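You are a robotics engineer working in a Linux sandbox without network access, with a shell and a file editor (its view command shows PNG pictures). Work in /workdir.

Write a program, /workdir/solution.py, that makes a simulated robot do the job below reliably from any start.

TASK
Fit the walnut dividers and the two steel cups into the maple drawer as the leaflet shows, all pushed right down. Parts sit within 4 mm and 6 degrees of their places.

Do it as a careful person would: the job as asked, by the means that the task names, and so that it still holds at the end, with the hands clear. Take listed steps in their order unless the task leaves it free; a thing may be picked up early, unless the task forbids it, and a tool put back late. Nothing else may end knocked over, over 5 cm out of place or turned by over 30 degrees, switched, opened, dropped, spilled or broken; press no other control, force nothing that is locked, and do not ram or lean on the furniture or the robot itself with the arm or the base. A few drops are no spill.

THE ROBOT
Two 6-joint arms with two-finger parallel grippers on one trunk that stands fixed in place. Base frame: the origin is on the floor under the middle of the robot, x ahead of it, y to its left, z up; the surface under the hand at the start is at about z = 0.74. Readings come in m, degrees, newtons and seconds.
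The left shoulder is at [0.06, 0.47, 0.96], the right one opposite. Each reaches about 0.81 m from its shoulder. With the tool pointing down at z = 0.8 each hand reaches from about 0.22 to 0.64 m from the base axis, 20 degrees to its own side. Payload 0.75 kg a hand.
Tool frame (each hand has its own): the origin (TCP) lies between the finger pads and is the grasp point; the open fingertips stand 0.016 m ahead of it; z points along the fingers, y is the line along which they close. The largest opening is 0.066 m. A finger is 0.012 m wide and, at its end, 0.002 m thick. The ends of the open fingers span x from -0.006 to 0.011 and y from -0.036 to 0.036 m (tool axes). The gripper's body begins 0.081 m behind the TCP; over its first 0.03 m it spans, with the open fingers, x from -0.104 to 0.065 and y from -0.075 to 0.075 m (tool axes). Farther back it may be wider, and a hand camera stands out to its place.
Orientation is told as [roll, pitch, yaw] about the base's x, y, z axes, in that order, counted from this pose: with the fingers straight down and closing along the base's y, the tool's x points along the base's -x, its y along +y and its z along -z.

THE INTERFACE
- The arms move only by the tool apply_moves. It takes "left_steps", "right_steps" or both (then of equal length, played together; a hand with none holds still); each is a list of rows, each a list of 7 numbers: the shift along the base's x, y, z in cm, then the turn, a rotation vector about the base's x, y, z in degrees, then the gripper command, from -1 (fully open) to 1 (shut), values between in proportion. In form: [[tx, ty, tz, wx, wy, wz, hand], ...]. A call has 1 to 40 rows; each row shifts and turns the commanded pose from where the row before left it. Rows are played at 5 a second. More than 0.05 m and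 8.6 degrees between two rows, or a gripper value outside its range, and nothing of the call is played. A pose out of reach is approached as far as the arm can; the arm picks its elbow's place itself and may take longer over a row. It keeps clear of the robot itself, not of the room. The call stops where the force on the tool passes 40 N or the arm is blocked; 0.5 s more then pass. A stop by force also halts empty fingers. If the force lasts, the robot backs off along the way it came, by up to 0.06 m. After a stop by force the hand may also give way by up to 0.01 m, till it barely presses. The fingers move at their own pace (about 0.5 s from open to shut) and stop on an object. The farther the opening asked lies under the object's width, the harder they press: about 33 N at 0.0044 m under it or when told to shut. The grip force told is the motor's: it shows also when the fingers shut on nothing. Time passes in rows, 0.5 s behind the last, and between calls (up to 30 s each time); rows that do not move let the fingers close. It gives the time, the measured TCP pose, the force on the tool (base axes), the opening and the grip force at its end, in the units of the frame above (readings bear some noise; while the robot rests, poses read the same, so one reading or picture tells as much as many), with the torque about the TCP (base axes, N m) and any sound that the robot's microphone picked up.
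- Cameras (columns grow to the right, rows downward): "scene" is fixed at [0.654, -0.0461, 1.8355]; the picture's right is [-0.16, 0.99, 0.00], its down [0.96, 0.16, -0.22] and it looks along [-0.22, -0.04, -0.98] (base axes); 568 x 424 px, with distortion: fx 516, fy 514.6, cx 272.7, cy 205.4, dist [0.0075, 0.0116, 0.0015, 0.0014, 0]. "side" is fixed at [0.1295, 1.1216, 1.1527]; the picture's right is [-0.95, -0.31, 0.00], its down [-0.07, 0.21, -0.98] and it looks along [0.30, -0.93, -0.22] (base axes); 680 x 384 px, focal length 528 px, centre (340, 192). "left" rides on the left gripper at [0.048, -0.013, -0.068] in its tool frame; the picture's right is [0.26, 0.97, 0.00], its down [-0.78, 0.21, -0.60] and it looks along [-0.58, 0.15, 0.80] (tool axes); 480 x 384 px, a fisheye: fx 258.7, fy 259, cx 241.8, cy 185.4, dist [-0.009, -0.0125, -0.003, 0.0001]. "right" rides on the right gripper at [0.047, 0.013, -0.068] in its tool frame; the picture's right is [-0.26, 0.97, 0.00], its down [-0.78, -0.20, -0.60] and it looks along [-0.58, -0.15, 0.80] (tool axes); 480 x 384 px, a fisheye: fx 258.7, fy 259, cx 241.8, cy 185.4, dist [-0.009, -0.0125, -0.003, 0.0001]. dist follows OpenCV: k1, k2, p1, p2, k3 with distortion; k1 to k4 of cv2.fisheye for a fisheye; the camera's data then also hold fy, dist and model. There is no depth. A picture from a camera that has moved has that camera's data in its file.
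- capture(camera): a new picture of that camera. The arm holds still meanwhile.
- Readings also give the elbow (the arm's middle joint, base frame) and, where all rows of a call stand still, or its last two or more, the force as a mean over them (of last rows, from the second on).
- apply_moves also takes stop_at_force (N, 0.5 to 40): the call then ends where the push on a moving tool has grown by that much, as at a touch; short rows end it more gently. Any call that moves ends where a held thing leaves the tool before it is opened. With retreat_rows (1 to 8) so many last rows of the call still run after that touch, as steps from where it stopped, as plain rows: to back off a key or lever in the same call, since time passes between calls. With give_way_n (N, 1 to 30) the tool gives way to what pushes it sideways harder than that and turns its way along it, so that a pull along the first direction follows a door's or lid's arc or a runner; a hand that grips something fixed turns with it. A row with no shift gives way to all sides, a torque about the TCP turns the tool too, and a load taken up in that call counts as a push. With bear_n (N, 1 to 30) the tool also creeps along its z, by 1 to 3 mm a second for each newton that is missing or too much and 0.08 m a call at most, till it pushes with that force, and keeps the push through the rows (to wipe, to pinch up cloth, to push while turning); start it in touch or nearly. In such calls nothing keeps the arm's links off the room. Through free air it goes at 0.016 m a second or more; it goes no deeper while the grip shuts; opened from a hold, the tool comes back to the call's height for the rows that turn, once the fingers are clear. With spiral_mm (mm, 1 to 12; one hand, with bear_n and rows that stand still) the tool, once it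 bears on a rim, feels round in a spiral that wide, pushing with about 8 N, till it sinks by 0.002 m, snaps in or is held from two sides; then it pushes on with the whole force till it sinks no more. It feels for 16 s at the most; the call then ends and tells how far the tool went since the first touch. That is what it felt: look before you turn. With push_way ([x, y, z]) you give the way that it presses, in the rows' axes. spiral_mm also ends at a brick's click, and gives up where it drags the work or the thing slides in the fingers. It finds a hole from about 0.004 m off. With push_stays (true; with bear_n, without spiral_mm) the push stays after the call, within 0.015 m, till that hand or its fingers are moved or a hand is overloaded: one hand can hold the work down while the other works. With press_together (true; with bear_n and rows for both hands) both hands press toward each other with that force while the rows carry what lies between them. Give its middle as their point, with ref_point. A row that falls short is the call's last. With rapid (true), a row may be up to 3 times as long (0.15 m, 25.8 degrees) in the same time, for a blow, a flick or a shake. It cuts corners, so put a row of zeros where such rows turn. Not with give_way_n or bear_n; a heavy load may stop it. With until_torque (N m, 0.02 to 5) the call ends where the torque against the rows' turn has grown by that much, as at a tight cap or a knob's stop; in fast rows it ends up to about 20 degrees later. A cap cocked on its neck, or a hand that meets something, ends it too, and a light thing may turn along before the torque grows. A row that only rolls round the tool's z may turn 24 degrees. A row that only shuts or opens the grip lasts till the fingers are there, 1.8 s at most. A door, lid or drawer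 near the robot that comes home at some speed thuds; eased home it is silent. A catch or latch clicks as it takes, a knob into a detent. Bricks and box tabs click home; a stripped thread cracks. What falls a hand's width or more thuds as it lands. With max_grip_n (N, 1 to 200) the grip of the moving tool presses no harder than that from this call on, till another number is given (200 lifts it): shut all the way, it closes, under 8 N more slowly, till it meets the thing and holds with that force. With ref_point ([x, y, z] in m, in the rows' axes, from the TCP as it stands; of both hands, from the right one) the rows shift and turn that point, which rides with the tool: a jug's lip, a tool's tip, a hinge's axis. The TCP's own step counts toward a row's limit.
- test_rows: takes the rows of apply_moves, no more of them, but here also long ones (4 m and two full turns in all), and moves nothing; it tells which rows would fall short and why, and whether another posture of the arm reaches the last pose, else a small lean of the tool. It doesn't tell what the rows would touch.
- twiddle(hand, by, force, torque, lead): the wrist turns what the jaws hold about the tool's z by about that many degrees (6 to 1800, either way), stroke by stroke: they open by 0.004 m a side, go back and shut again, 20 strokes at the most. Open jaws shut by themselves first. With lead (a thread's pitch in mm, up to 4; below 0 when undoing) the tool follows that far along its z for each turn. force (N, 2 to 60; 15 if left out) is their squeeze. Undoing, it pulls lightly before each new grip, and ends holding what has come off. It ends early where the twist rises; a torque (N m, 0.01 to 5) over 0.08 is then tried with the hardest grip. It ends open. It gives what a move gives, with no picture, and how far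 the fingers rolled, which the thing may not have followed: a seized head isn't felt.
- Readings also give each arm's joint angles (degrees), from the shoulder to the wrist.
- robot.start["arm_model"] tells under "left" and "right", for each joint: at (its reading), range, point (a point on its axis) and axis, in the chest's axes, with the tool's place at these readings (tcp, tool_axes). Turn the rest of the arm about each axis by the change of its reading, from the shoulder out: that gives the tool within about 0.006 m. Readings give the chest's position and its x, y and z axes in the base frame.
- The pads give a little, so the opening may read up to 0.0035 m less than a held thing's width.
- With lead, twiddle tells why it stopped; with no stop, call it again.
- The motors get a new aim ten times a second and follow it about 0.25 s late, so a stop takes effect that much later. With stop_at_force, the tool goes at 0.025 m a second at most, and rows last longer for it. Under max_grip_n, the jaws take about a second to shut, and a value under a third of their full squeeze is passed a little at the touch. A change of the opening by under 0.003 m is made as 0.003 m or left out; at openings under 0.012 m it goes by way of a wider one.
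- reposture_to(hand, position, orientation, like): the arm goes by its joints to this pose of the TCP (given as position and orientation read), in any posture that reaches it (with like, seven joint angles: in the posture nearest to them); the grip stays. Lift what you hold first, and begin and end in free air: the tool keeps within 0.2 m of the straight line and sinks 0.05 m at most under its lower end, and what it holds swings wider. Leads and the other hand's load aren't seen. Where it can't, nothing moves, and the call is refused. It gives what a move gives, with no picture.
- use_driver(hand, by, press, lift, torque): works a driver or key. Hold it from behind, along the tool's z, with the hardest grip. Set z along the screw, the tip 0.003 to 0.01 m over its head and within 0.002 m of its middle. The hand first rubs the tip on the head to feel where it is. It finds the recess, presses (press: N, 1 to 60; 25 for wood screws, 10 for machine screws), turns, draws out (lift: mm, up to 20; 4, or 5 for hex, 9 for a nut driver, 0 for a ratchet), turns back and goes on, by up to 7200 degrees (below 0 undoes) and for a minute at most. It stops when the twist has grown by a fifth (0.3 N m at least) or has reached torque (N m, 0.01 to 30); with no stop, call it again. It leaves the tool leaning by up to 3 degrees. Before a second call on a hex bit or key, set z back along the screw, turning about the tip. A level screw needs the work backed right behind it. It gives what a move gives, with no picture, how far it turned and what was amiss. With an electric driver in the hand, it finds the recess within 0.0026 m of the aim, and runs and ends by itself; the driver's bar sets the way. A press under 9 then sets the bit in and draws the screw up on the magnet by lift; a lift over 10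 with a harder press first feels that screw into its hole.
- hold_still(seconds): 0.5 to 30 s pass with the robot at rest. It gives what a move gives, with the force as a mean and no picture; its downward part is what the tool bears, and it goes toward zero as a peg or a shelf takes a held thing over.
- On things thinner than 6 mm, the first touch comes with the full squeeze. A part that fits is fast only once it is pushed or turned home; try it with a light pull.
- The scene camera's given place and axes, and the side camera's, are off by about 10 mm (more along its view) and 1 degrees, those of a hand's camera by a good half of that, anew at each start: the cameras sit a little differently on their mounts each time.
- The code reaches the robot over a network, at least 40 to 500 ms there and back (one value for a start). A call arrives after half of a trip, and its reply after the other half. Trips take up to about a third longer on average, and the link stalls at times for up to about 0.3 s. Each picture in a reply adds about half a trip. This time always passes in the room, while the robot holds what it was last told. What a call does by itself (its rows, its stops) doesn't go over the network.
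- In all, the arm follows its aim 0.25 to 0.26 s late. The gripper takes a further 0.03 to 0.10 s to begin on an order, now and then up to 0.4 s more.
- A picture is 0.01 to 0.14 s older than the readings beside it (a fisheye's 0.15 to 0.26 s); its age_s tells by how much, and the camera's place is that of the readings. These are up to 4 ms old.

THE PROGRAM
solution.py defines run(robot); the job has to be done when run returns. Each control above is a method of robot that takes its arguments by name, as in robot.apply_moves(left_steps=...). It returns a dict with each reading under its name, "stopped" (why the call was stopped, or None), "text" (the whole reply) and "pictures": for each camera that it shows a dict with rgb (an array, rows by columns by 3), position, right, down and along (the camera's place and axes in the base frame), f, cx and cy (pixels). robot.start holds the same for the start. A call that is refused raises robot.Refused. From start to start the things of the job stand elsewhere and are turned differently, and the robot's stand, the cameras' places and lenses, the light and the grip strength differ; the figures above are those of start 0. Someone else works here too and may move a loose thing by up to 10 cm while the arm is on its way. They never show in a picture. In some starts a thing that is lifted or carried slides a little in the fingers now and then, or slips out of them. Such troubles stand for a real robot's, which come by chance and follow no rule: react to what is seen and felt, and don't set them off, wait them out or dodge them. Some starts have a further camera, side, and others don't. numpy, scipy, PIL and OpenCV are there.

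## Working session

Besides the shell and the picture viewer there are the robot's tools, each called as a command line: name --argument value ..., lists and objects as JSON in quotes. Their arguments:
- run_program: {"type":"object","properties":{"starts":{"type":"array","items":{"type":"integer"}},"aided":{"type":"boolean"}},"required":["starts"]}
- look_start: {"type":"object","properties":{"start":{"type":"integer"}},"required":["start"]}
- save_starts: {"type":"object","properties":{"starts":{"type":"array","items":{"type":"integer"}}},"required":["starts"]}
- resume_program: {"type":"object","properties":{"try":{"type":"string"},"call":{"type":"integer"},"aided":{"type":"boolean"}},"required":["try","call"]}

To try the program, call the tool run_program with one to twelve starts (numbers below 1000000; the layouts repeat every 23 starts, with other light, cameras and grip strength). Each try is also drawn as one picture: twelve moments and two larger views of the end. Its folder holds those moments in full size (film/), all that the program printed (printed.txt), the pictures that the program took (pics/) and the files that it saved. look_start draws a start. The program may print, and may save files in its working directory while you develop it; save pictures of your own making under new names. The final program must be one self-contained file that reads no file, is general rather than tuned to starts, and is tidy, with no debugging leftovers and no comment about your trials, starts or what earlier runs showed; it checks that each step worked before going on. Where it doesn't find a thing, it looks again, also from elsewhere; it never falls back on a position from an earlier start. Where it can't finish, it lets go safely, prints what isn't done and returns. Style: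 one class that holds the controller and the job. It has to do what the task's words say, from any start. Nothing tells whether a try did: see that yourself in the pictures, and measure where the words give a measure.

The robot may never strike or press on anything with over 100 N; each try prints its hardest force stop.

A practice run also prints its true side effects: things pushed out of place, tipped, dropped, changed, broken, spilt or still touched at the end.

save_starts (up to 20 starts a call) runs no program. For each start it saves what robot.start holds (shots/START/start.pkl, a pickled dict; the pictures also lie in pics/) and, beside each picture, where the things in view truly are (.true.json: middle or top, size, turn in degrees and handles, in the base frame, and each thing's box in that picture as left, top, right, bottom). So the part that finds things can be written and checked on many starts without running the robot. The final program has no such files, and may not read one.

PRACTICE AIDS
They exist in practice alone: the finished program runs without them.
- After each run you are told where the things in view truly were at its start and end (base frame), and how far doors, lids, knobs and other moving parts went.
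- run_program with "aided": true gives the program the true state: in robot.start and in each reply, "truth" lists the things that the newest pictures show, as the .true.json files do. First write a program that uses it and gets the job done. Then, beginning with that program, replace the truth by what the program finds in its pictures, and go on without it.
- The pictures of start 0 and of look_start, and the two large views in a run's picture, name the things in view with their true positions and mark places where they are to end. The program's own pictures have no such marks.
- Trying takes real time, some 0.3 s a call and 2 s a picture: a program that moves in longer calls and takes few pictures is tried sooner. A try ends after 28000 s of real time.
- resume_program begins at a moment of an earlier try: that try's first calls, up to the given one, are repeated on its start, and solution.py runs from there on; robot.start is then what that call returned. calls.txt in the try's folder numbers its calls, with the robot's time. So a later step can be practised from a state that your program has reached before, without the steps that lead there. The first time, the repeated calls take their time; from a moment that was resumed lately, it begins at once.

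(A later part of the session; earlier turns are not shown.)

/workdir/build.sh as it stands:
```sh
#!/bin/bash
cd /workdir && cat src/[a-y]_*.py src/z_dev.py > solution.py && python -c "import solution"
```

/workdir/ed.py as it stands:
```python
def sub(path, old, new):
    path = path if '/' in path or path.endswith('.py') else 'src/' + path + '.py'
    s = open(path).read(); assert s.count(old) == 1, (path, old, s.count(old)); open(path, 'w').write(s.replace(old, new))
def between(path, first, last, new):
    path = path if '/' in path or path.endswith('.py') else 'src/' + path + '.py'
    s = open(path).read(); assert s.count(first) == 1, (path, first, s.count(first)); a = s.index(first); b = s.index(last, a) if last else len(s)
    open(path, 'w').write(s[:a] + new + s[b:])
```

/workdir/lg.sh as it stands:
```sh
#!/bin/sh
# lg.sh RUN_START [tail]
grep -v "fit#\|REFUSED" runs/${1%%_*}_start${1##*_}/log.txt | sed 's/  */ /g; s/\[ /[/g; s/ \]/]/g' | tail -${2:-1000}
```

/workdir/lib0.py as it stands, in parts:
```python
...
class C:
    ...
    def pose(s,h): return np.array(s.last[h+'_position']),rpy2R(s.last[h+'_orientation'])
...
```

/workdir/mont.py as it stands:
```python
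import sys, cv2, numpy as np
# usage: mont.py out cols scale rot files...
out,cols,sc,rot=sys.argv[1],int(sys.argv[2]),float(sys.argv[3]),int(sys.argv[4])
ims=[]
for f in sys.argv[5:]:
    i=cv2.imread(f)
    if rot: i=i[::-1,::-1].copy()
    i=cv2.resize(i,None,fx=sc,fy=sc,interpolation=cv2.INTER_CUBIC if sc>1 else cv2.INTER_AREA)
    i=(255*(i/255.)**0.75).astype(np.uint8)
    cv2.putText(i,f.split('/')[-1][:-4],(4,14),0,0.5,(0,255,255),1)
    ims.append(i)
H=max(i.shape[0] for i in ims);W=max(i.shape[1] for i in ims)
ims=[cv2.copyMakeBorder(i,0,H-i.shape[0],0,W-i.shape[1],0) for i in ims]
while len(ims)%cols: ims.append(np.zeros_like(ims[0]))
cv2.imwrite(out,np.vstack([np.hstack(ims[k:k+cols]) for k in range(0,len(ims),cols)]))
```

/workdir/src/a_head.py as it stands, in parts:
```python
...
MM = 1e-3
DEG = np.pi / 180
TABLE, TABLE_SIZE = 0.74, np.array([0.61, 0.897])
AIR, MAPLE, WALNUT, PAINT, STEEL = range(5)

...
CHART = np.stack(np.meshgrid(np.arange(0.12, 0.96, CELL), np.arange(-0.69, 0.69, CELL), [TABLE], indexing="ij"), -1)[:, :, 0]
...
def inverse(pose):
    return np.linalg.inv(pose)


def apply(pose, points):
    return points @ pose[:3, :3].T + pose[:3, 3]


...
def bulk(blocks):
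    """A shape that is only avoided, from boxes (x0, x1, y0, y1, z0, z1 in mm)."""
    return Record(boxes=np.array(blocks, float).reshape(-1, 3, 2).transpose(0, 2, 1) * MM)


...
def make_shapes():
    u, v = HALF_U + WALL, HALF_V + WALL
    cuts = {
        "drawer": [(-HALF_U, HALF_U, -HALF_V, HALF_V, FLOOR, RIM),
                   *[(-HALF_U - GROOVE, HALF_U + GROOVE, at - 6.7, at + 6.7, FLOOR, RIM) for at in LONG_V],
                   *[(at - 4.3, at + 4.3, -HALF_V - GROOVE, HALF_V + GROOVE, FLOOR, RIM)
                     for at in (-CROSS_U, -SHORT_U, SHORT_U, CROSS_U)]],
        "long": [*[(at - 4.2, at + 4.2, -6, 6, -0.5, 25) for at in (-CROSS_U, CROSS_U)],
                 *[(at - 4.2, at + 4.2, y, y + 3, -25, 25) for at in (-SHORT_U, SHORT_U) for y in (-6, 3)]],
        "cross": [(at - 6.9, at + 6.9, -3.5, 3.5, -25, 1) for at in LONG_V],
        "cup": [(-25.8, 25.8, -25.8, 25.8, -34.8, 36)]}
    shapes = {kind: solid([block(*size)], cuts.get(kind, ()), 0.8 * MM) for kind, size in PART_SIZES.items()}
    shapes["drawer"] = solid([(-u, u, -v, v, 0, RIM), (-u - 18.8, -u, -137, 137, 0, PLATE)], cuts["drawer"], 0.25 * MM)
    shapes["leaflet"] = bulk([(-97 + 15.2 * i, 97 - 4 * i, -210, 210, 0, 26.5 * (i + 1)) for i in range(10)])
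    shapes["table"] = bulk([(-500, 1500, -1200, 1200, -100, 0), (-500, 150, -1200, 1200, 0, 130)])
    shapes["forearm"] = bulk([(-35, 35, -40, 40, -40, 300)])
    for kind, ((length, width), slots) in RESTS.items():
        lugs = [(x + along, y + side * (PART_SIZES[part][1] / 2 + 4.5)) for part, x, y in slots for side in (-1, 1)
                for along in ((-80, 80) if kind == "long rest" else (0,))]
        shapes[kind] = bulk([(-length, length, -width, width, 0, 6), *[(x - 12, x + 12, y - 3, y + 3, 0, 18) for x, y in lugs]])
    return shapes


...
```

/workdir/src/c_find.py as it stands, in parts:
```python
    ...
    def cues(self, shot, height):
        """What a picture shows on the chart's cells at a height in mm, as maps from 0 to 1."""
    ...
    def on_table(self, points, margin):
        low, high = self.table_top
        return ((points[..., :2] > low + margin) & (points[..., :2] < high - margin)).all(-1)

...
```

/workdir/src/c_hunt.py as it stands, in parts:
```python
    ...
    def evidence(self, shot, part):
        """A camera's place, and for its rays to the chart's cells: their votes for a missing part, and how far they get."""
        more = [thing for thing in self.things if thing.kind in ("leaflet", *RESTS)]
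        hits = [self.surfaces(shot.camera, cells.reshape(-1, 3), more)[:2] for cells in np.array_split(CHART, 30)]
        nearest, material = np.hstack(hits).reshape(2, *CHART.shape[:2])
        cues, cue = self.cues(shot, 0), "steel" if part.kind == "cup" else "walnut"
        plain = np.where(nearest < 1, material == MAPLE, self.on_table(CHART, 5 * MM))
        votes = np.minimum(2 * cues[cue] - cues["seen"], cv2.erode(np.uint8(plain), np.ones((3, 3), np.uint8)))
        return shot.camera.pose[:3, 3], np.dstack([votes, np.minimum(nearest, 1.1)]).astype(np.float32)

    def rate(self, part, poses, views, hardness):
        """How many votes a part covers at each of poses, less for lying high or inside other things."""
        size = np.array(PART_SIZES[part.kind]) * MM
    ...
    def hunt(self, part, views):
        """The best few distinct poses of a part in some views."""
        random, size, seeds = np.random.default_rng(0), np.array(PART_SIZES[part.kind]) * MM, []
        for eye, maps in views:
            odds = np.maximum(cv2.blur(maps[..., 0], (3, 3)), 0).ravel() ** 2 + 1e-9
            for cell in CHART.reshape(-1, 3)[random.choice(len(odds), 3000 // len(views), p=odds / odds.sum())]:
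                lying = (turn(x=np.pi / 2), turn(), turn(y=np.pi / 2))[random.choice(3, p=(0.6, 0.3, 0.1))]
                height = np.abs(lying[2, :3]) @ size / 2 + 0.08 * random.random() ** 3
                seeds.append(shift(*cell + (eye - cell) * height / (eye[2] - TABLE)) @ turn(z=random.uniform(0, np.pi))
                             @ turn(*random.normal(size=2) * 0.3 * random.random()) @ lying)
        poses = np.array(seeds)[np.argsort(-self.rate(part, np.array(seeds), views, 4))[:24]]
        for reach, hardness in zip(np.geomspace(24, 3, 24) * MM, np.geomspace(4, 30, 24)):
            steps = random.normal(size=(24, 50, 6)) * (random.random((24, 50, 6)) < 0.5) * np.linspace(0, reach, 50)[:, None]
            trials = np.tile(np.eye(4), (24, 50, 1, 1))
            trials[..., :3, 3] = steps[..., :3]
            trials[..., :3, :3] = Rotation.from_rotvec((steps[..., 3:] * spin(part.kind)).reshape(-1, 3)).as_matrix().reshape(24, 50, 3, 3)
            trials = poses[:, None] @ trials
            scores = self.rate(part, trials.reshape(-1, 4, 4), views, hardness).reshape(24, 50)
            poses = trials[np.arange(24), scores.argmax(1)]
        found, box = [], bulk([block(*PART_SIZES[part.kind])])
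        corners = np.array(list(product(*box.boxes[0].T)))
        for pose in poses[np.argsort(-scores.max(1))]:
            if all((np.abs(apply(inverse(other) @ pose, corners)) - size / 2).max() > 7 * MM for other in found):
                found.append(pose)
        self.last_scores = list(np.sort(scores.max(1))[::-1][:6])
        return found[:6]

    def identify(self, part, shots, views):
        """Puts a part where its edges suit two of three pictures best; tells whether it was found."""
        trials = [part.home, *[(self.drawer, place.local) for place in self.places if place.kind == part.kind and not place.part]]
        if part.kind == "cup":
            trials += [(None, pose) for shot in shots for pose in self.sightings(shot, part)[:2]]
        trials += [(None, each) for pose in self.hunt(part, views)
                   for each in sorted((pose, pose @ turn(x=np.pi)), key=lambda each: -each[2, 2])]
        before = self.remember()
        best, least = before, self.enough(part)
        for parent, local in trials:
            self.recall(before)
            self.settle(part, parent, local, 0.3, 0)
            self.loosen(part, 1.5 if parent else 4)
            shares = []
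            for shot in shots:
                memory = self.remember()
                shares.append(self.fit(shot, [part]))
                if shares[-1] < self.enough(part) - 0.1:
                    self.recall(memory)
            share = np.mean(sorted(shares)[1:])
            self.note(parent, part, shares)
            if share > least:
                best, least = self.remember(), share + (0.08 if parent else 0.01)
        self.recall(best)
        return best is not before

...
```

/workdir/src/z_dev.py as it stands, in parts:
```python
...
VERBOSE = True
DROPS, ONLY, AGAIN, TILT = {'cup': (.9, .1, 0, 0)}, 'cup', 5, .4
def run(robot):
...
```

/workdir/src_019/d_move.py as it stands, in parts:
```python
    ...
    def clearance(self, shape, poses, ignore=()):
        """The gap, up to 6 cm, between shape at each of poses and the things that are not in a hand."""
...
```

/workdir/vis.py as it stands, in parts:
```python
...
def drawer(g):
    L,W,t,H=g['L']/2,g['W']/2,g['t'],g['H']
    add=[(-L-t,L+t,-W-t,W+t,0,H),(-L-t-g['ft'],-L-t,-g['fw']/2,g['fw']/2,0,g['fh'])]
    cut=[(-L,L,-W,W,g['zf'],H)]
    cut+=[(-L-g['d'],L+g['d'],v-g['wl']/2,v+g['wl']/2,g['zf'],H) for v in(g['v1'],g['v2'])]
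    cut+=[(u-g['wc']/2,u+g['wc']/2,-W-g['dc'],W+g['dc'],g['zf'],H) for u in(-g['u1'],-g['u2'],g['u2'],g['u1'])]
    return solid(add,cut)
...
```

```bash
cd /workdir && export OMP_NUM_THREADS=1 OPENBLAS_NUM_THREADS=1 && python - <<'E'
from ed import *
between('c_hunt', "        cues, cue = self.cues(shot, 0)", "        votes = np.minimum", '''        cues, cue = self.cues(shot, 0), "steel" if part.kind == "cup" else "walnut"
        if cue == "steel":
            on_mat = (np.abs(apply(inverse(self.drawer.pose), CHART)[..., :2]) < MAT).all(-1)
            plain = (nearest >= 1) & ~on_mat & self.on_table(CHART, 25 * MM)
        else:
            plain = np.where(nearest < 1, material == MAPLE, self.on_table(CHART, -10 * MM))
''')
sub('a_head', "TABLE, TABLE_SIZE = 0.74, np.array([0.61, 0.897])", "TABLE, TABLE_SIZE = 0.74, np.array([0.61, 0.897])\nMAT = np.array([0.24, 0.17])  # How far the grey mat under the drawer may reach from its middle.")
E
./build.sh; python mont.py tmp/m.png 3 1 0 shots/1/pics/*scene.png shots/6/pics/*scene.png shots/22/pics/*scene.png shots/10/pics/*scene.png shots/17/pics/*scene.png shots/19/pics/*scene.png
```

```text
(no output)
```

View /workdir/tmp/m.png

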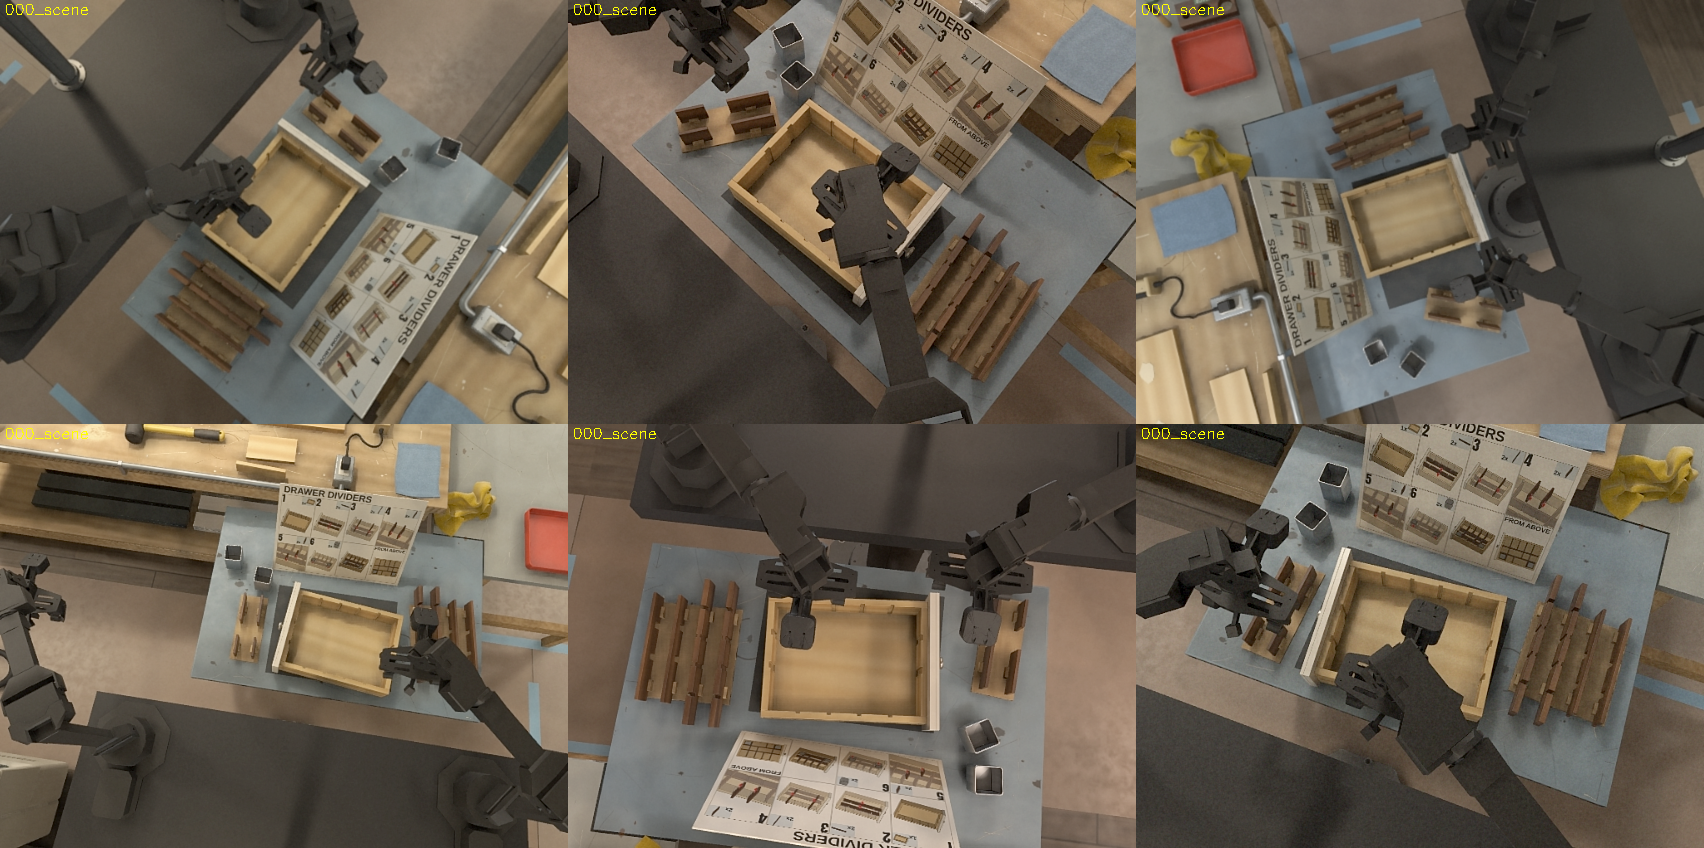

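```bash
cd /workdir && export OMP_NUM_THREADS=1 OPENBLAS_NUM_THREADS=1 && python - <<'E'
from ed import *
sub('c_hunt', "on_mat = (np.abs(apply(inverse(self.drawer.pose), CHART)[..., :2]) < MAT).all(-1)", "on_mat = (np.abs(CHART - self.drawer.pose[:3, 3])[..., :2] < MAT).all(-1)")
sub('a_head', "MAT = np.array([0.24, 0.17])", "MAT = np.array([0.18, 0.25])")
sub('c_hunt', """            if all((np.abs(apply(inverse(other) @ pose, corners)) - size / 2).max() > 7 * MM for other in found):
                found.append(pose)""", """            if all((np.abs(apply(inverse(other) @ pose, corners)) - size / 2).max() > 7 * MM for other in found):
                found.append(pose)""")
sub('c_hunt', "            if share > least:\n", "            if share > least and (parent or self.clearance(part.shape, part.pose[None], [part])[0] > -8 * MM):\n")
E
./build.sh; (python t_hunt.py 021_141:0 021_141:1 021_141:2 021_143:0 021_143:2 021_145:0 021_151:0 021_151:3 021_151:4 021_151:9 021_151:10 -n > tmp/h1.txt &  python t_hunt.py 020_148:0 020_148:1 020_148:2 020_148:3 020_148:4 020_148:5 020_148:6 020_148:7 020_140:0 020_140:1 020_140:2 -n > tmp/h2.txt; wait); cat tmp/h1.txt tmp/h2.txt; ./lg.sh 020_148 3000 | grep IDENT;  ./lg.sh 020_140 3000 | grep IDENT
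```

```text
021_141:0 scene guess [637.5 379.6 789.6] 0.05
[0] IDENTIFY#0 cup False None [    0.     0. -1000.] [0.0, 0.0, 1.0]
    [0.05, 0.05, 0.04, 0.04, 0.04, 0.04]
021_141:1 scene guess [636.6 378.  789.5] 0.05
[0] IDENTIFY#0 cup True None [625.4 365.9 776.1] [0.0, -0.0, 1.0]
    [-0.05, -0.05, -0.05, -0.05, -0.05, -0.05]
021_141:2 scene guess [ 350.  -296.3  762.4] -0.34
[0] IDENTIFY#0 cup True None [574.9 384.1 776.1] [0.0, 0.0, 1.0]
    [-0.05, -0.05, -0.05, -0.05, -0.05, -0.05]
021_143:0 scene guess [ 283.9 -228.8  776.8] -0.26
[0] IDENTIFY#0 cup False None [    0.     0. -1000.] [0.0, 0.0, 1.0]
    [0.02, 0.02, 0.01, 0.01, 0.01, 0.01]
021_143:2 scene guess [ 322.8 -237.8  582.9] 0.51
[0] IDENTIFY#0 cup False None [    0.     0. -1000.] [0.0, 0.0, 1.0]
    [0.49, -0.01, -0.04, -0.1, -0.1, -0.11]
021_145:0 scene guess [ 786.1 -249.4  770.4] -0.01
[0] IDENTIFY#0 cup False None [    0.     0. -1000.] [0.0, 0.0, 1.0]
    [0.43, -0.05, -0.08, -0.08, -0.1, -0.11]
021_151:0 scene guess [749.2 351.  785.4] 0.18
[0] IDENTIFY#0 cup False None [    0.     0. -1000.] [0.0, 0.0, 1.0]
    [0.18, 0.18, 0.18, 0.18, 0.18, 0.17]
021_151:3 scene guess [749.1 350.2 785.6] 0.18
[0] IDENTIFY#0 cup False None [    0.     0. -1000.] [0.0, 0.0, 1.0]
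    [0.18, 0.18, 0.18, 0.18, 0.18, 0.18]
021_151:4 scene guess [615.9 398.1 786.6] 0.02
[0] IDENTIFY#0 cup False None [    0.     0. -1000.] [0.0, 0.0, 1.0]
    [0.19, -0.07, -0.07, -0.08, -0.08, -0.08]
021_151:9 scene guess [615.  395.9 785.5] 0.02
[0] IDENTIFY#0 cup True None [617.5 400.3 767.7] [0.08, -1.0, 0.03]
    [0.52, 0.52, 0.52, 0.52, 0.52, 0.52]
021_151:10 scene guess [749.8 349.3 785.8] 0.23
[0] IDENTIFY#0 cup False None [    0.     0. -1000.] [0.0, 0.0, 1.0]
    [0.23, 0.23, 0.23, 0.23, 0.23, 0.23]
020_148:0 scene guess [ 514.5 -338.2  768.9] 0.97
[0] IDENTIFY#0 long True None [ 515.8 -339.   765.1] [0.0, 1.0, 0.01]
    [7.06, 1.73, 1.73, 1.73, 1.73, 1.73]
020_148:1 scene guess [ 517.6 -430.5  772.2] 0.28
[0] IDENTIFY#0 cross True None [ 517.1 -429.7  769.1] [-0.01, -0.0, 1.0]
    [0.28, 0.28, 0.28, 0.28, 0.28, 0.28]
020_148:2 scene guess [ 487.  -277.3  764.5] 0.22
[0] IDENTIFY#0 cross True None [ 483.3 -276.6  765. ] [-0.0, 0.0, 1.0]
    [0.87, 0.86, 0.86, 0.86, 0.86, 0.86]
020_148:3 scene guess [488.3 222.8 758.3] 0.86
[0] IDENTIFY#0 medium True None [488.  221.2 759.7] [-0.23, 0.97, 0.02]
    [1.99, 1.98, 1.98, 1.98, 1.98, 1.98]
020_148:4 scene guess [491.1 224.  759.4] 0.97
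[0] IDENTIFY#0 medium True None [489.9 223.2 760.7] [-0.25, 0.97, 0.01]
    [2.32, 2.32, 2.32, 2.31, 2.31, 2.31]
020_148:5 scene guess [518.1 183.2 770.5] 0.17
[0] IDENTIFY#0 medium True None [521.7 182.8 772.9] [0.07, -0.28, 0.96]
    [0.59, 0.59, 0.59, 0.59, 0.58, 0.58]
020_148:6 scene guess [519.  183.1 770.3] 0.17
[0] IDENTIFY#0 medium True None [521.7 182.7 773.2] [0.07, -0.3, 0.95]
    [1.18, 1.18, 1.18, 1.18, 1.18, 1.18]
020_148:7 scene guess [282.1 180.8 743.1] 0.49
[0] IDENTIFY#0 short True None [280.7 181.4 741.9] [-0.01, 1.0, 0.01]
    [1.3, 1.3, 1.3, 1.3, 1.3, 1.3]
020_140:0 scene guess [ 476.4 -121.9  802.6] 0.93
[0] IDENTIFY#0 long False None [    0.     0. -1000.] [0.0, 0.0, 1.0]
    [9.71, 9.5, 9.3, 9.29, 9.01, 8.94]
020_140:1 scene guess [ 490.9 -362.9  765.9] 0.97
[0] IDENTIFY#0 long True None [ 491.4 -360.9  766.1] [0.0, -1.0, 0.02]
    [1.97, 1.97, 1.97, 1.97, 1.97, 1.97]
020_140:2 scene guess [ 488.  -362.2  769. ] 0.97
[0] IDENTIFY#0 long True None [ 491.5 -360.6  765.9] [-0.0, 1.0, 0.01]
    [1.94, 1.94, 1.94, 1.93, 1.93, 1.92]
[43] IDENTIFY#0 long True None [516.7 -339. 765.1] [0.0, 1.0, 0.0]
[162] IDENTIFY#1 cross True long rest [519.7 -429.1 771.] [-0.0, -0.0, 1.0]
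[229] IDENTIFY#2 cross True None [483.1 -276.6 765.] [0.0, 0.0, 1.0]
[297] IDENTIFY#3 medium True None [488. 221.1 759.8] [-0.23, 0.97, 0.02]
[323] IDENTIFY#4 medium True None [490. 223.1 760.8] [-0.25, 0.97, 0.01]
[331] IDENTIFY#5 medium False None [0. 0. -1000.] [0.0, 0.0, 1.0]
[338] IDENTIFY#6 medium True None [521.7 182.6 773.3] [0.07, -0.3, 0.95]
[476] IDENTIFY#7 short True None [280.7 181.5 742.] [-0.01, 1.0, 0.01]
[504] IDENTIFY#8 short True None [280.6 181.2 742.6] [-0.0, 1.0, 0.01]
[512] IDENTIFY#9 short False None [0. 0. -1000.] [0.0, 0.0, 1.0]
[515] IDENTIFY#10 short False None [0. 0. -1000.] [0.0, 0.0, 1.0]
[521] IDENTIFY#11 short False None [0. 0. -1000.] [0.0, 0.0, 1.0]
[525] IDENTIFY#12 short False None [0. 0. -1000.] [0.0, 0.0, 1.0]
[528] IDENTIFY#13 short True None [391.6 152.6 749.1] [-0.03, 0.95, -0.31]
[536] IDENTIFY#14 short True None [280.5 181.7 742.3] [-0.01, 1.0, 0.01]
[545] IDENTIFY#15 short False None [0. 0. -1000.] [0.0, 0.0, 1.0]
[548] IDENTIFY#16 short False None [0. 0. -1000.] [0.0, 0.0, 1.0]
[554] IDENTIFY#17 short False None [0. 0. -1000.] [0.0, 0.0, 1.0]
[558] IDENTIFY#18 short True None [391.9 151.1 750.4] [-0.13, -0.98, 0.17]
[567] IDENTIFY#19 short True None [280.6 181.5 742.1] [-0.0, 1.0, 0.01]
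[576] IDENTIFY#20 short False None [0. 0. -1000.] [0.0, 0.0, 1.0]
[583] IDENTIFY#21 short False None [0. 0. -1000.] [0.0, 0.0, 1.0]
[587] IDENTIFY#22 short True None [391.3 153.8 745.7] [-0.01, 0.99, 0.1]
[595] IDENTIFY#23 short True None [280.5 181.7 742.4] [-0.0, 1.0, 0.01]
[604] IDENTIFY#24 short False None [0. 0. -1000.] [0.0, 0.0, 1.0]
[611] IDENTIFY#25 short False None [0. 0. -1000.] [0.0, 0.0, 1.0]
[615] IDENTIFY#26 short True None [391.3 153.9 745.7] [0.0, 1.0, 0.1]
[623] IDENTIFY#27 short True None [280.6 181.6 742.1] [-0.0, 1.0, 0.01]
[632] IDENTIFY#28 short False None [0. 0. -1000.] [0.0, 0.0, 1.0]
[639] IDENTIFY#29 short False None [0. 0. -1000.] [0.0, 0.0, 1.0]
[643] IDENTIFY#30 short True None [391.2 154.2 745.1] [-0.02, -1.0, -0.02]
[651] IDENTIFY#31 short True None [280.4 181.8 742.3] [-0.0, 1.0, 0.01]
[660] IDENTIFY#32 short False None [0. 0. -1000.] [0.0, 0.0, 1.0]
[667] IDENTIFY#33 short False None [0. 0. -1000.] [0.0, 0.0, 1.0]
[671] IDENTIFY#34 short True None [391.1 154.1 745.5] [-0.01, 1.0, -0.05]
[703] IDENTIFY#35 cup False None [0. 0. -1000.] [0.0, 0.0, 1.0]
[707] IDENTIFY#36 cup False None [0. 0. -1000.] [0.0, 0.0, 1.0]
[711] IDENTIFY#37 cup True None [607.3 25.1 827.8] [-0.32, -0.93, 0.16]
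[762] IDENTIFY#38 cup False None [0. 0. -1000.] [0.0, 0.0, 1.0]
[766] IDENTIFY#39 cup False None [0. 0. -1000.] [0.0, 0.0, 1.0]
[770] IDENTIFY#40 cup False None [0. 0. -1000.] [0.0, 0.0, 1.0]
[774] IDENTIFY#41 cup False None [0. 0. -1000.] [0.0, 0.0, 1.0]
[777] IDENTIFY#42 cup False None [0. 0. -1000.] [0.0, 0.0, 1.0]
[46] IDENTIFY#0 long True None [480.7 -123.9 795.9] [-0.25, 0.96, -0.11]
[126] IDENTIFY#1 long True None [491.4 -360.8 766.2] [-0.0, 1.0, 0.02]
[135] IDENTIFY#2 long True None [491.5 -360.6 766.1] [-0.0, 1.0, 0.01]
[144] IDENTIFY#3 long True None [491.2 -360.5 765.8] [-0.0, 1.0, 0.01]
[153] IDENTIFY#4 long True None [491.1 -360.4 766.1] [0.0, -1.0, 0.02]
[162] IDENTIFY#5 long True None [491.2 -360.2 766.] [-0.0, 1.0, 0.02]
[171] IDENTIFY#6 long True None [491.3 -360.2 766.] [0.0, -1.0, 0.02]
[180] IDENTIFY#7 long True None [491.3 -360.2 765.8] [0.0, 1.0, 0.02]
[206] IDENTIFY#8 cross True long rest [487.5 -447.1 771.1] [-0.0, -0.05, 1.0]
[331] IDENTIFY#9 medium True None [381.6 -360.5 765.5] [0.02, 0.99, 0.1]
```

```bash
cd /workdir && export OMP_NUM_THREADS=1 OPENBLAS_NUM_THREADS=1 && python - <<'E'
from ed import *
sub('c_hunt', "            if share > least and (parent or self.clearance(part.shape, part.pose[None], [part])[0] > -8 * MM):\n", "            if share > least:\n")
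sub('a_head', "bulk([(-500, 1500, -1200, 1200, -100, 0),", "bulk([(-500, 1500, -1200, 1200, -740, 0),")
sub('z_dev', "DROPS, ONLY, AGAIN, TILT = {'cup': (.9, .1, 0, 0)}, 'cup', 5, .4", "DROPS, ONLY, AGAIN, TILT = {}, None, 0, .12")
E
./build.sh; (python t_hunt.py 021_141:0 021_143:0 021_143:2 021_143:15 021_145:0 021_145:2 021_151:0 021_151:3 021_151:7 021_151:11 021_151:13 021_151:17 -n > tmp/h1.txt &  python t_hunt.py 020_140:0 020_140:8 020_140:9 020_148:13 020_148:37 -n > tmp/h2.txt; python t_mock.py 22 >> tmp/h2.txt; wait); cat tmp/h1.txt tmp/h2.txt
```

```text
021_141:0 scene guess [637.5 379.6 789.6] 0.05
[0] IDENTIFY#0 cup False None [    0.     0. -1000.] [0.0, 0.0, 1.0]
    [0.05, 0.05, 0.04, 0.04, 0.04, 0.04]
021_143:0 scene guess [ 283.9 -228.8  776.8] -0.26
[0] IDENTIFY#0 cup False None [    0.     0. -1000.] [0.0, 0.0, 1.0]
    [0.02, 0.02, 0.01, 0.01, 0.01, 0.01]
021_143:2 scene guess [ 271.9 -245.   831.8] -0.1
[0] IDENTIFY#0 cup False None [    0.     0. -1000.] [0.0, 0.0, 1.0]
    [-0.01, -0.04, -0.1, -0.1, -0.11, -0.13]
021_143:15 scene guess [780.3 267.5 770.6] 0.05
[0] IDENTIFY#0 cup False None [    0.     0. -1000.] [0.0, 0.0, 1.0]
    [0.05, 0.05, 0.05, 0.05, 0.05, 0.04]
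021_145:0 scene guess [ 786.1 -249.4  770.4] -0.01
[0] IDENTIFY#0 cup False None [    0.     0. -1000.] [0.0, 0.0, 1.0]
    [-0.05, -0.08, -0.08, -0.1, -0.11, -0.12]
021_145:2 scene guess [ 784.2 -248.1  767. ] 0.01
[0] IDENTIFY#0 cup False None [    0.     0. -1000.] [0.0, 0.0, 1.0]
    [-0.05, -0.05, -0.05, -0.05, -0.05, -0.05]
021_151:0 scene guess [749.2 351.  785.4] 0.18
[0] IDENTIFY#0 cup False None [    0.     0. -1000.] [0.0, 0.0, 1.0]
    [0.18, 0.18, 0.18, 0.18, 0.18, 0.17]
021_151:3 scene guess [749.1 350.2 785.6] 0.18
[0] IDENTIFY#0 cup False None [    0.     0. -1000.] [0.0, 0.0, 1.0]
    [0.18, 0.18, 0.18, 0.18, 0.18, 0.18]
021_151:7 scene guess [615.1 395.9 785.7] 0.02
[0] IDENTIFY#0 cup True None [617.4 394.5 777.5] [0.07, 0.12, 0.99]
    [0.21, 0.19, 0.12, 0.11, 0.1, 0.1]
021_151:11 scene guess [749.8 349.6 785.8] 0.23
[0] IDENTIFY#0 cup False None [    0.     0. -1000.] [0.0, 0.0, 1.0]
    [0.15, 0.15, 0.15, 0.15, 0.15, 0.14]
021_151:13 scene guess [749.6 349.5 785.8] 0.23
[0] IDENTIFY#0 cup True None [741.1 347.2 794.5] [-0.28, 0.88, 0.39]
    [0.11, 0.11, 0.11, 0.11, 0.09, 0.09]
021_151:17 scene guess [749.3 349.8 785.7] 0.18
[0] IDENTIFY#0 cup False None [    0.     0. -1000.] [0.0, 0.0, 1.0]
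    [0.18, 0.18, 0.18, 0.18, 0.18, 0.18]
020_140:0 scene guess [ 476.4 -121.9  802.6] 0.93
[0] IDENTIFY#0 long False None [    0.     0. -1000.] [0.0, 0.0, 1.0]
    [9.71, 9.5, 9.3, 9.29, 9.01, 8.94]
020_140:8 scene guess [ 488.3 -443.6  770.4] 0.18
[0] IDENTIFY#0 cross True long rest [ 487.4 -447.   771.2] [-0.0, -0.05, 1.0]
    [0.41, 0.41, 0.41, 0.41, 0.41, 0.41]
020_140:9 scene guess [384.5 175.2 749.1] 0.78
[0] IDENTIFY#0 medium False None [    0.     0. -1000.] [0.0, 0.0, 1.0]
    [0.78, 0.78, 0.78, 0.78, 0.78, 0.78]
020_148:13 scene guess [390.6 153.6 749.9] 0.68
[0] IDENTIFY#0 short True None [390.4 152.7 748.6] [-0.05, 0.99, 0.15]
    [0.81, 0.81, 0.81, 0.81, 0.81, 0.8]
020_148:37 scene guess [ 672.1 -218.1  815.8] -0.03
[0] IDENTIFY#0 cup False None [    0.     0. -1000.] [0.0, 0.0, 1.0]
    [-0.05, -0.05, -0.05, -0.05, -0.05, -0.05]
22 sim 831 pics 224 cpu 51 |lo:r r0.3/0(25,28)|lo:r r1.4/0(25,25) DRAW|cr:r r0.1/0(25,25)|cr:r >l11.8/None >r8.3/None r3.6/10(20,25)|me:l l0.5/0(25,25)|me:l l2.6/5(31,20)|sh:l >r6.5/None r2.5/10(25,25)|sh:l >r6.6/None r1.7/0(31,29)|cuw:l l1.1/0(20,25)|cu:l >r5.5/None r1.6/5(31,28)
```

```bash
cd /workdir && export OMP_NUM_THREADS=1 OPENBLAS_NUM_THREADS=1 && python t_hunt.py 020_140:0 -v | grep "trial\|IDENT"; grep -n "trial\|IDENT" runs/020_start140/log.txt | head -20
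```

```text
    fit# trial long rest [ 481.8 -290.   771. ] [-0.0, -0.0, 1.0] [0.0, 0.01, 0.0]
    fit# trial drawer [434.  -59.1 774.1] [0.0, -0.0, 1.0] [0.0, 0.04, 0.09]
    fit# trial drawer [502.1 -55.6 774. ] [0.0, -0.0, 1.0] [0.0, 0.04, 0.06]
    fit# trial None [ 424.1 -191.3  977.2] [-1.0, 0.03, 0.04] [0.0, 0.03, 0.1]
    fit# trial None [ 424.1 -191.3  977.2] [-1.0, -0.03, -0.04] [0.0, 0.07, 0.15]
    fit# trial None [ 434.1 -206.   980.3] [-1.0, -0.01, 0.0] [0.0, 0.14, 0.08]
    fit# trial None [ 434.1 -206.   980.3] [-1.0, 0.01, -0.0] [0.0, 0.15, 0.08]
    fit# trial None [ 429.  -200.1  969. ] [-0.99, -0.03, 0.1] [0.0, 0.03, 0.06]
    fit# trial None [ 429.  -200.1  969. ] [-0.99, 0.03, -0.1] [0.0, 0.06, 0.07]
    fit# trial None [ 422.1 -189.5  957.3] [-0.98, -0.05, 0.19] [0.0, 0.05, 0.05]
    fit# trial None [ 422.1 -189.5  957.3] [-0.98, 0.05, -0.19] [0.0, 0.04, 0.07]
    fit# trial None [ 428.1 -195.6  943.2] [-1.0, -0.03, 0.0] [0.0, 0.3, 0.25]
    fit# trial None [ 428.1 -195.6  943.2] [-1.0, 0.03, -0.0] [0.0, 0.31, 0.29]
    fit# trial None [ 424.1 -188.9  939.7] [-1.0, 0.01, 0.01] [0.0, 0.3, 0.2]
    fit# trial None [ 424.1 -188.9  939.7] [-1.0, -0.01, -0.01] [0.0, 0.3, 0.32]
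[0] IDENTIFY#0 long False None [    0.     0. -1000.] [0.0, 0.0, 1.0]
43:    fit# trial long rest [ 481.8 -290.   771. ] [-0.0, -0.0, 1.0] [0.0, 0.01, 0.0]
47:    fit# trial drawer [434.  -59.1 774.1] [0.0, -0.0, 1.0] [0.0, 0.03, 0.12]
51:    fit# trial drawer [502.1 -55.6 774. ] [0.0, -0.0, 1.0] [0.0, 0.04, 0.01]
55:    fit# trial None [ 429.7 -203.4  999.6] [-1.0, 0.04, 0.07] [0.0, 0.1, 0.04]
59:    fit# trial None [ 429.7 -203.4  999.6] [-1.0, -0.04, -0.07] [0.0, 0.12, 0.0]
63:    fit# trial None [ 418.1 -189.1  971. ] [-1.0, 0.06, 0.06] [0.0, 0.07, 0.53]
67:    fit# trial None [ 421.2 -188.   972.3] [-1.0, -0.04, -0.06] [0.0, 0.05, 0.44]
71:    fit# trial None [ 427.7 -201.8  970.3] [-0.98, 0.08, 0.16] [0.0, 0.07, 0.53]
75:    fit# trial None [ 429.4 -199.9  971.1] [-0.98, -0.05, -0.17] [0.0, 0.09, 0.48]
79:    fit# trial None [ 429.1 -195.4  930.7] [-1.0, -0.02, 0.02] [0.0, 0.26, 0.3]
83:    fit# trial None [ 429.1 -195.4  930.7] [-1.0, 0.02, -0.02] [0.0, 0.24, 0.17]
87:    fit# trial None [ 480.8 -124.   795.8] [-0.25, -0.96, 0.11] [0.0, 0.91, 0.79]
91:    fit# trial None [ 480.7 -123.9  795.9] [-0.25, 0.96, -0.11] [0.0, 0.98, 0.8]
95:    fit# trial None [ 479.7 -123.1  795.9] [-0.25, -0.96, 0.11] [0.0, 0.91, 0.77]
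99:    fit# trial None [ 479.7 -123.1  796. ] [-0.25, 0.96, -0.11] [0.0, 0.97, 0.79]
100:[46] IDENTIFY#0 long True None [ 480.7 -123.9  795.9] [-0.25, 0.96, -0.11]
179:    fit# trial long rest [ 484.2 -342.6  771. ] [-0.0, -0.01, 1.0] [0.39, 0.02, 0.62]
183:    fit# trial drawer [502.3 -55.2 773.9] [0.0, -0.0, 1.0] [0.0, 0.0, 0.0]
187:    fit# trial None [ 491.4 -360.8  766.2] [-0.0, 1.0, 0.02] [0.9, 0.96, 0.94]
191:    fit# trial None [ 491.3 -360.8  766.2] [-0.0, -1.0, -0.02] [0.84, 0.86, 0.9]
```

run_program --starts '[275,263]'

```text
start 275: the program ran to its end; ended at 1187 s after 543 calls; force stops 0; side effects: none; picture: runs/022_start275/film.png
truly, at the start (base frame, m): maple drawer middle [0.517, -0.044, 0.79], turned 1.0 degrees; long divider middle [0.552, -0.269, 0.771], turned 4.0 degrees; notched cross divider middle [0.56, -0.375, 0.771], turned 4.0 degrees; medium divider middle [0.5, 0.205, 0.771], turned -27.0 degrees; short divider middle [0.389, 0.262, 0.771], turned -27.0 degrees; square steel cup middle [0.731, 0.278, 0.776], turned -82.0 degrees; long divider middle [0.556, -0.322, 0.771], turned 4.0 degrees; notched cross divider middle [0.564, -0.428, 0.771], turned 4.0 degrees; medium divider middle [0.525, 0.254, 0.771], turned -27.0 degrees; short divider middle [0.414, 0.311, 0.771], turned -27.0 degrees; square steel cup middle [0.644, 0.337, 0.776], turned 125.0 degrees; long divider rest middle [0.558, -0.349, 0.749], turned -86.0 degrees
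truly, at the end (base frame, m): maple drawer middle [0.482, -0.048, 0.79], turned 1.0 degrees; long divider middle [0.498, -0.029, 0.774], turned 1.0 degrees; notched cross divider middle [0.59, -0.046, 0.774], turned 91.0 degrees; medium divider middle [0.527, 0.021, 0.774], turned -89.0 degrees; short divider middle [0.529, -0.062, 0.774], turned 92.0 degrees; square steel cup middle [0.379, -0.134, 0.785], turned -178.0 degrees; long divider middle [0.5, -0.097, 0.774], turned 1.0 degrees; notched cross divider middle [0.408, -0.05, 0.774], turned 92.0 degrees; medium divider middle [0.467, 0.019, 0.774], turned -89.0 degrees; short divider middle [0.471, -0.133, 0.774], turned 91.0 degrees; square steel cup middle [0.623, -0.128, 0.785], turned -89.0 degrees
the right arm was stopped: stopped in row 5 (right hand): the held thing left the tool; the commanded pose is now the measured one; looking again
the long divider has left the right hand
the left hand missed the short divider; looking again
the steel cup is not where it should be; looking again
placed 10 sim 1187 real 1464 cpu 128 pics 249

start 263: the program ran to its end; ended at 1128 s after 487 calls; force stops 0; side effects: none; picture: runs/022_start263/film.png
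truly, at the start (base frame, m): maple drawer middle [0.443, -0.062, 0.79], turned -96.0 degrees; long divider middle [0.512, -0.322, 0.771], turned 5.0 degrees; notched cross divider middle [0.521, -0.428, 0.771], turned 5.0 degrees; medium divider middle [0.51, 0.186, 0.771], turned 0.0 degrees; short divider middle [0.385, 0.185, 0.771], turned 0.0 degrees; square steel cup middle [0.616, 0.192, 0.776], turned -93.0 degrees; long divider middle [0.517, -0.375, 0.771], turned 5.0 degrees; notched cross divider middle [0.526, -0.481, 0.771], turned 5.0 degrees; medium divider middle [0.509, 0.241, 0.771], turned 0.0 degrees; short divider middle [0.384, 0.24, 0.771], turned 0.0 degrees; square steel cup middle [0.678, 0.301, 0.776], turned 94.0 degrees; long divider rest middle [0.519, -0.402, 0.749], turned -85.0 degrees
truly, at the end (base frame, m): maple drawer middle [0.443, -0.061, 0.79], turned -96.0 degrees; long divider middle [0.393, -0.073, 0.774], turned -96.0 degrees; notched cross divider middle [0.432, -0.169, 0.774], turned -7.0 degrees; medium divider middle [0.513, -0.057, 0.774], turned 174.0 degrees; short divider middle [0.424, -0.107, 0.774], turned 174.0 degrees; square steel cup middle [0.345, -0.192, 0.785], turned 84.0 degrees; long divider middle [0.461, -0.081, 0.774], turned -96.0 degrees; notched cross divider middle [0.452, 0.012, 0.774], turned -6.0 degrees; medium divider middle [0.506, -0.116, 0.774], turned 174.0 degrees; short divider middle [0.362, -0.04, 0.774], turned 173.0 degrees; square steel cup middle [0.373, 0.054, 0.785], turned -6.0 degrees
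placed 10 sim 1128 real 1430 cpu 130 pics 236
```

```bash
cd /workdir && ls runs/022_start275 && ./lg.sh 022_275 2000 | grep "PLAN\|IDENT\|SETB\|seated\|STOPPED\|SOUND" | cut -c1-170; cat runs/022_start275/printed.txt | head
```

```text
calls.txt
film
film.png
log.txt
pics
printed.txt
snaps.pkl
solution.py
[21 69s] PLAN long pick cost 1.1 right at=-10,0 w=12 lean=15 cam=-1 lift 0 [0. -49.4]
 STOPPED 30 stopped in row 5 (right hand): the held thing left the tool; the commanded pose is now the measured one
[30 85s] SETBACK the right arm was stopped: stopped in row 5 (right hand): the held thing left the tool; the commanded pose is now the measured one
[40] IDENTIFY#0 long True long rest [561.9 -319.1 771.] [-0.0, -0.01, 1.0]
[43 144s] PLAN long pick cost 1.0 right at=-10,0 w=12 lean=15 cam=-1 lift 0 [0. -49.4]
[54 162s] PLAN long held cost 0.5 right at=-10,0 w=12 lean=15 cam=-1 lift 0 [0. -49.4]
[81 203s] seated long [0.2 -0.3 -0.1] [0.2 -0. -0.2] F [0.9 1.4 -1.5] inhand 
[81 203s] PLAN long pick cost 2.9 right at=-20,0 w=12 lean=23 cam=-1 lift 0 [0. 18.8]
[92 219s] PLAN long held cost 1.7 right at=-21,0 w=12 lean=22 cam=-1 lift 0 [0. 18.8]
[123 280s] seated long [1. -0. 0.1] [1. -0.2 -0.3] F [2.4 2. -1.] inhand 
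[134 304s] PLAN cross pick cost 0.1 right at=-10,0 w=7 lean=7 cam=-1 lift 0 [-91.6 0.]
[145 321s] PLAN cross held cost 0.0 right at=-11,-0 w=7 lean=7 cam=-1 lift 0 [-91.6 0.]
[176 386s] seated cross [-0. -0.1 0.2] [-0. -0.2 0.1] F [0.9 0.4 -0.8] inhand 
[176 386s] PLAN cross pick cost 14.7 right at=-70,0 w=7 lean=15 cam=-1 left at=30,0 w=7 lean=-30 cam=-1
[186 401s] PLAN cross held cost 13.9 right at=-70,-0 w=7 lean=14 cam=-1 left at=30,0 w=7 lean=-30 cam=-1
[202 447s] PLAN cross held cost 10.3 left at=31,0 w=7 lean=-30 cam=-1 right at=-80,0 w=7 lean=38 cam=-1
[215 475s] PLAN cross held cost 4.6 right at=-78,-0 w=7 lean=37 cam=-1 lift 24 [91.6 0.]
[244 533s] seated cross [-0.3 0. -0.1] [-0.3 -0.3 -0.3] F [-0.4 0.4 -1.2] inhand 
[244 533s] PLAN medium pick cost 1.0 left at=-5,0 w=7 lean=15 cam=-1 lift 0 [-30. 68.6]
[255 550s] PLAN medium held cost 0.9 left at=-5,-0 w=7 lean=16 cam=-1 lift 0 [-30. 68.6]
[283 606s] seated medium [0. 0.2 -0.5] [0. 0.3 -0.5] F [0.8 -0.5 -2.] inhand 
[283 606s] PLAN medium pick cost 4.4 left at=-10,0 w=7 lean=23 cam=-1 lift 14 [30. 68.6]
[293 622s] PLAN medium held cost 3.4 left at=-10,0 w=7 lean=25 cam=-1 lift 14 [30. 68.6]
[322 673s] seated medium [-0. -0.2 -0.6] [-0. -0.2 -0.7] F [-0.4 0.1 -1.] inhand 
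[322 673s] PLAN short pick cost 8.0 left at=22,0 w=7 lean=-30 cam=-1 right at=-15,0 w=7 lean=38 cam=-1
[332 688s] PLAN short held cost 7.1 left at=22,-0 w=7 lean=-31 cam=-1 right at=-15,0 w=7 lean=38 cam=-1
[348 736s] PLAN short held cost 3.3 right at=-16,-0 w=7 lean=38 cam=-1 lift 24 [30. -15.3]
[371 775s] seated short [-0. 0.1 -0.4] [-0. 0.1 -0.5] F [0.9 0.7 -1.1] inhand 
[371 775s] PLAN short pick cost 9.4 left at=22,0 w=7 lean=-45 cam=-1 right at=-10,0 w=7 lean=23 cam=-1
[380 791s] SETBACK the left hand missed the short divider
[385 811s] PLAN short pick cost 9.4 left at=22,0 w=7 lean=-45 cam=-1 right at=-10,0 w=7 lean=23 cam=-1
[395 829s] PLAN short held cost 7.2 left at=24,-0 w=7 lean=-45 cam=-1 right at=-5,0 w=7 lean=23 cam=-1
[409 865s] PLAN short held cost 2.2 right at=-5,-0 w=7 lean=22 cam=-1 lift 14 [-30. -83.9]
[438 916s] seated short [0. -0.2 -0.] [0. -0.2 0.1] F [0. 0.4 -1.6] inhand 
[438 916s] PLAN cup pick cost 5.1 left at=-5,26 w=1 lean=37 cam=+1 lift 0 [-123.3 -83.4]
[450 952s] PLAN cup held cost 1.4 left at=-5,26 w=1 lean=38 cam=+1 lift 0 [-123.3 -83.4]
[482 1028s] seated cup [0.1 0. 1.] [0.1 0. 1.2] F [2.7 -4.4 -0.3] inhand 
[482 1028s] PLAN cup pick cost 7.6 left at=0,19 w=54 lean=-45 cam=-1 right at=-26,0 w=1 lean=38 cam=-1
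[484 1037s] SETBACK the steel cup is not where it should be
[489 1058s] PLAN cup pick cost 7.5 left at=-19,0 w=54 lean=45 cam=+1 right at=-0,-26 w=1 lean=-38 cam=+1
[498 1076s] PLAN cup held cost 5.9 left at=-20,0 w=54 lean=44 cam=+1 right at=-0,-26 w=1 lean=-38 cam=+1
[511 1112s] PLAN cup held cost 1.7 right at=1,-26 w=1 lean=-38 cam=+1 lift 5 [123.3 -83.4]
[539 1165s] seated cup [0.2 0.1 -1.1] [0.2 0.1 -1.6] F [1.7 0.4 -0.1] inhand 
the right arm was stopped: stopped in row 5 (right hand): the held thing left the tool; the commanded pose is now the measured one; looking again
the long divider has left the right hand
the left hand missed the short divider; looking again
the steel cup is not where it should be; looking again
placed 10 sim 1187 real 1464 cpu 128 pics 249
```

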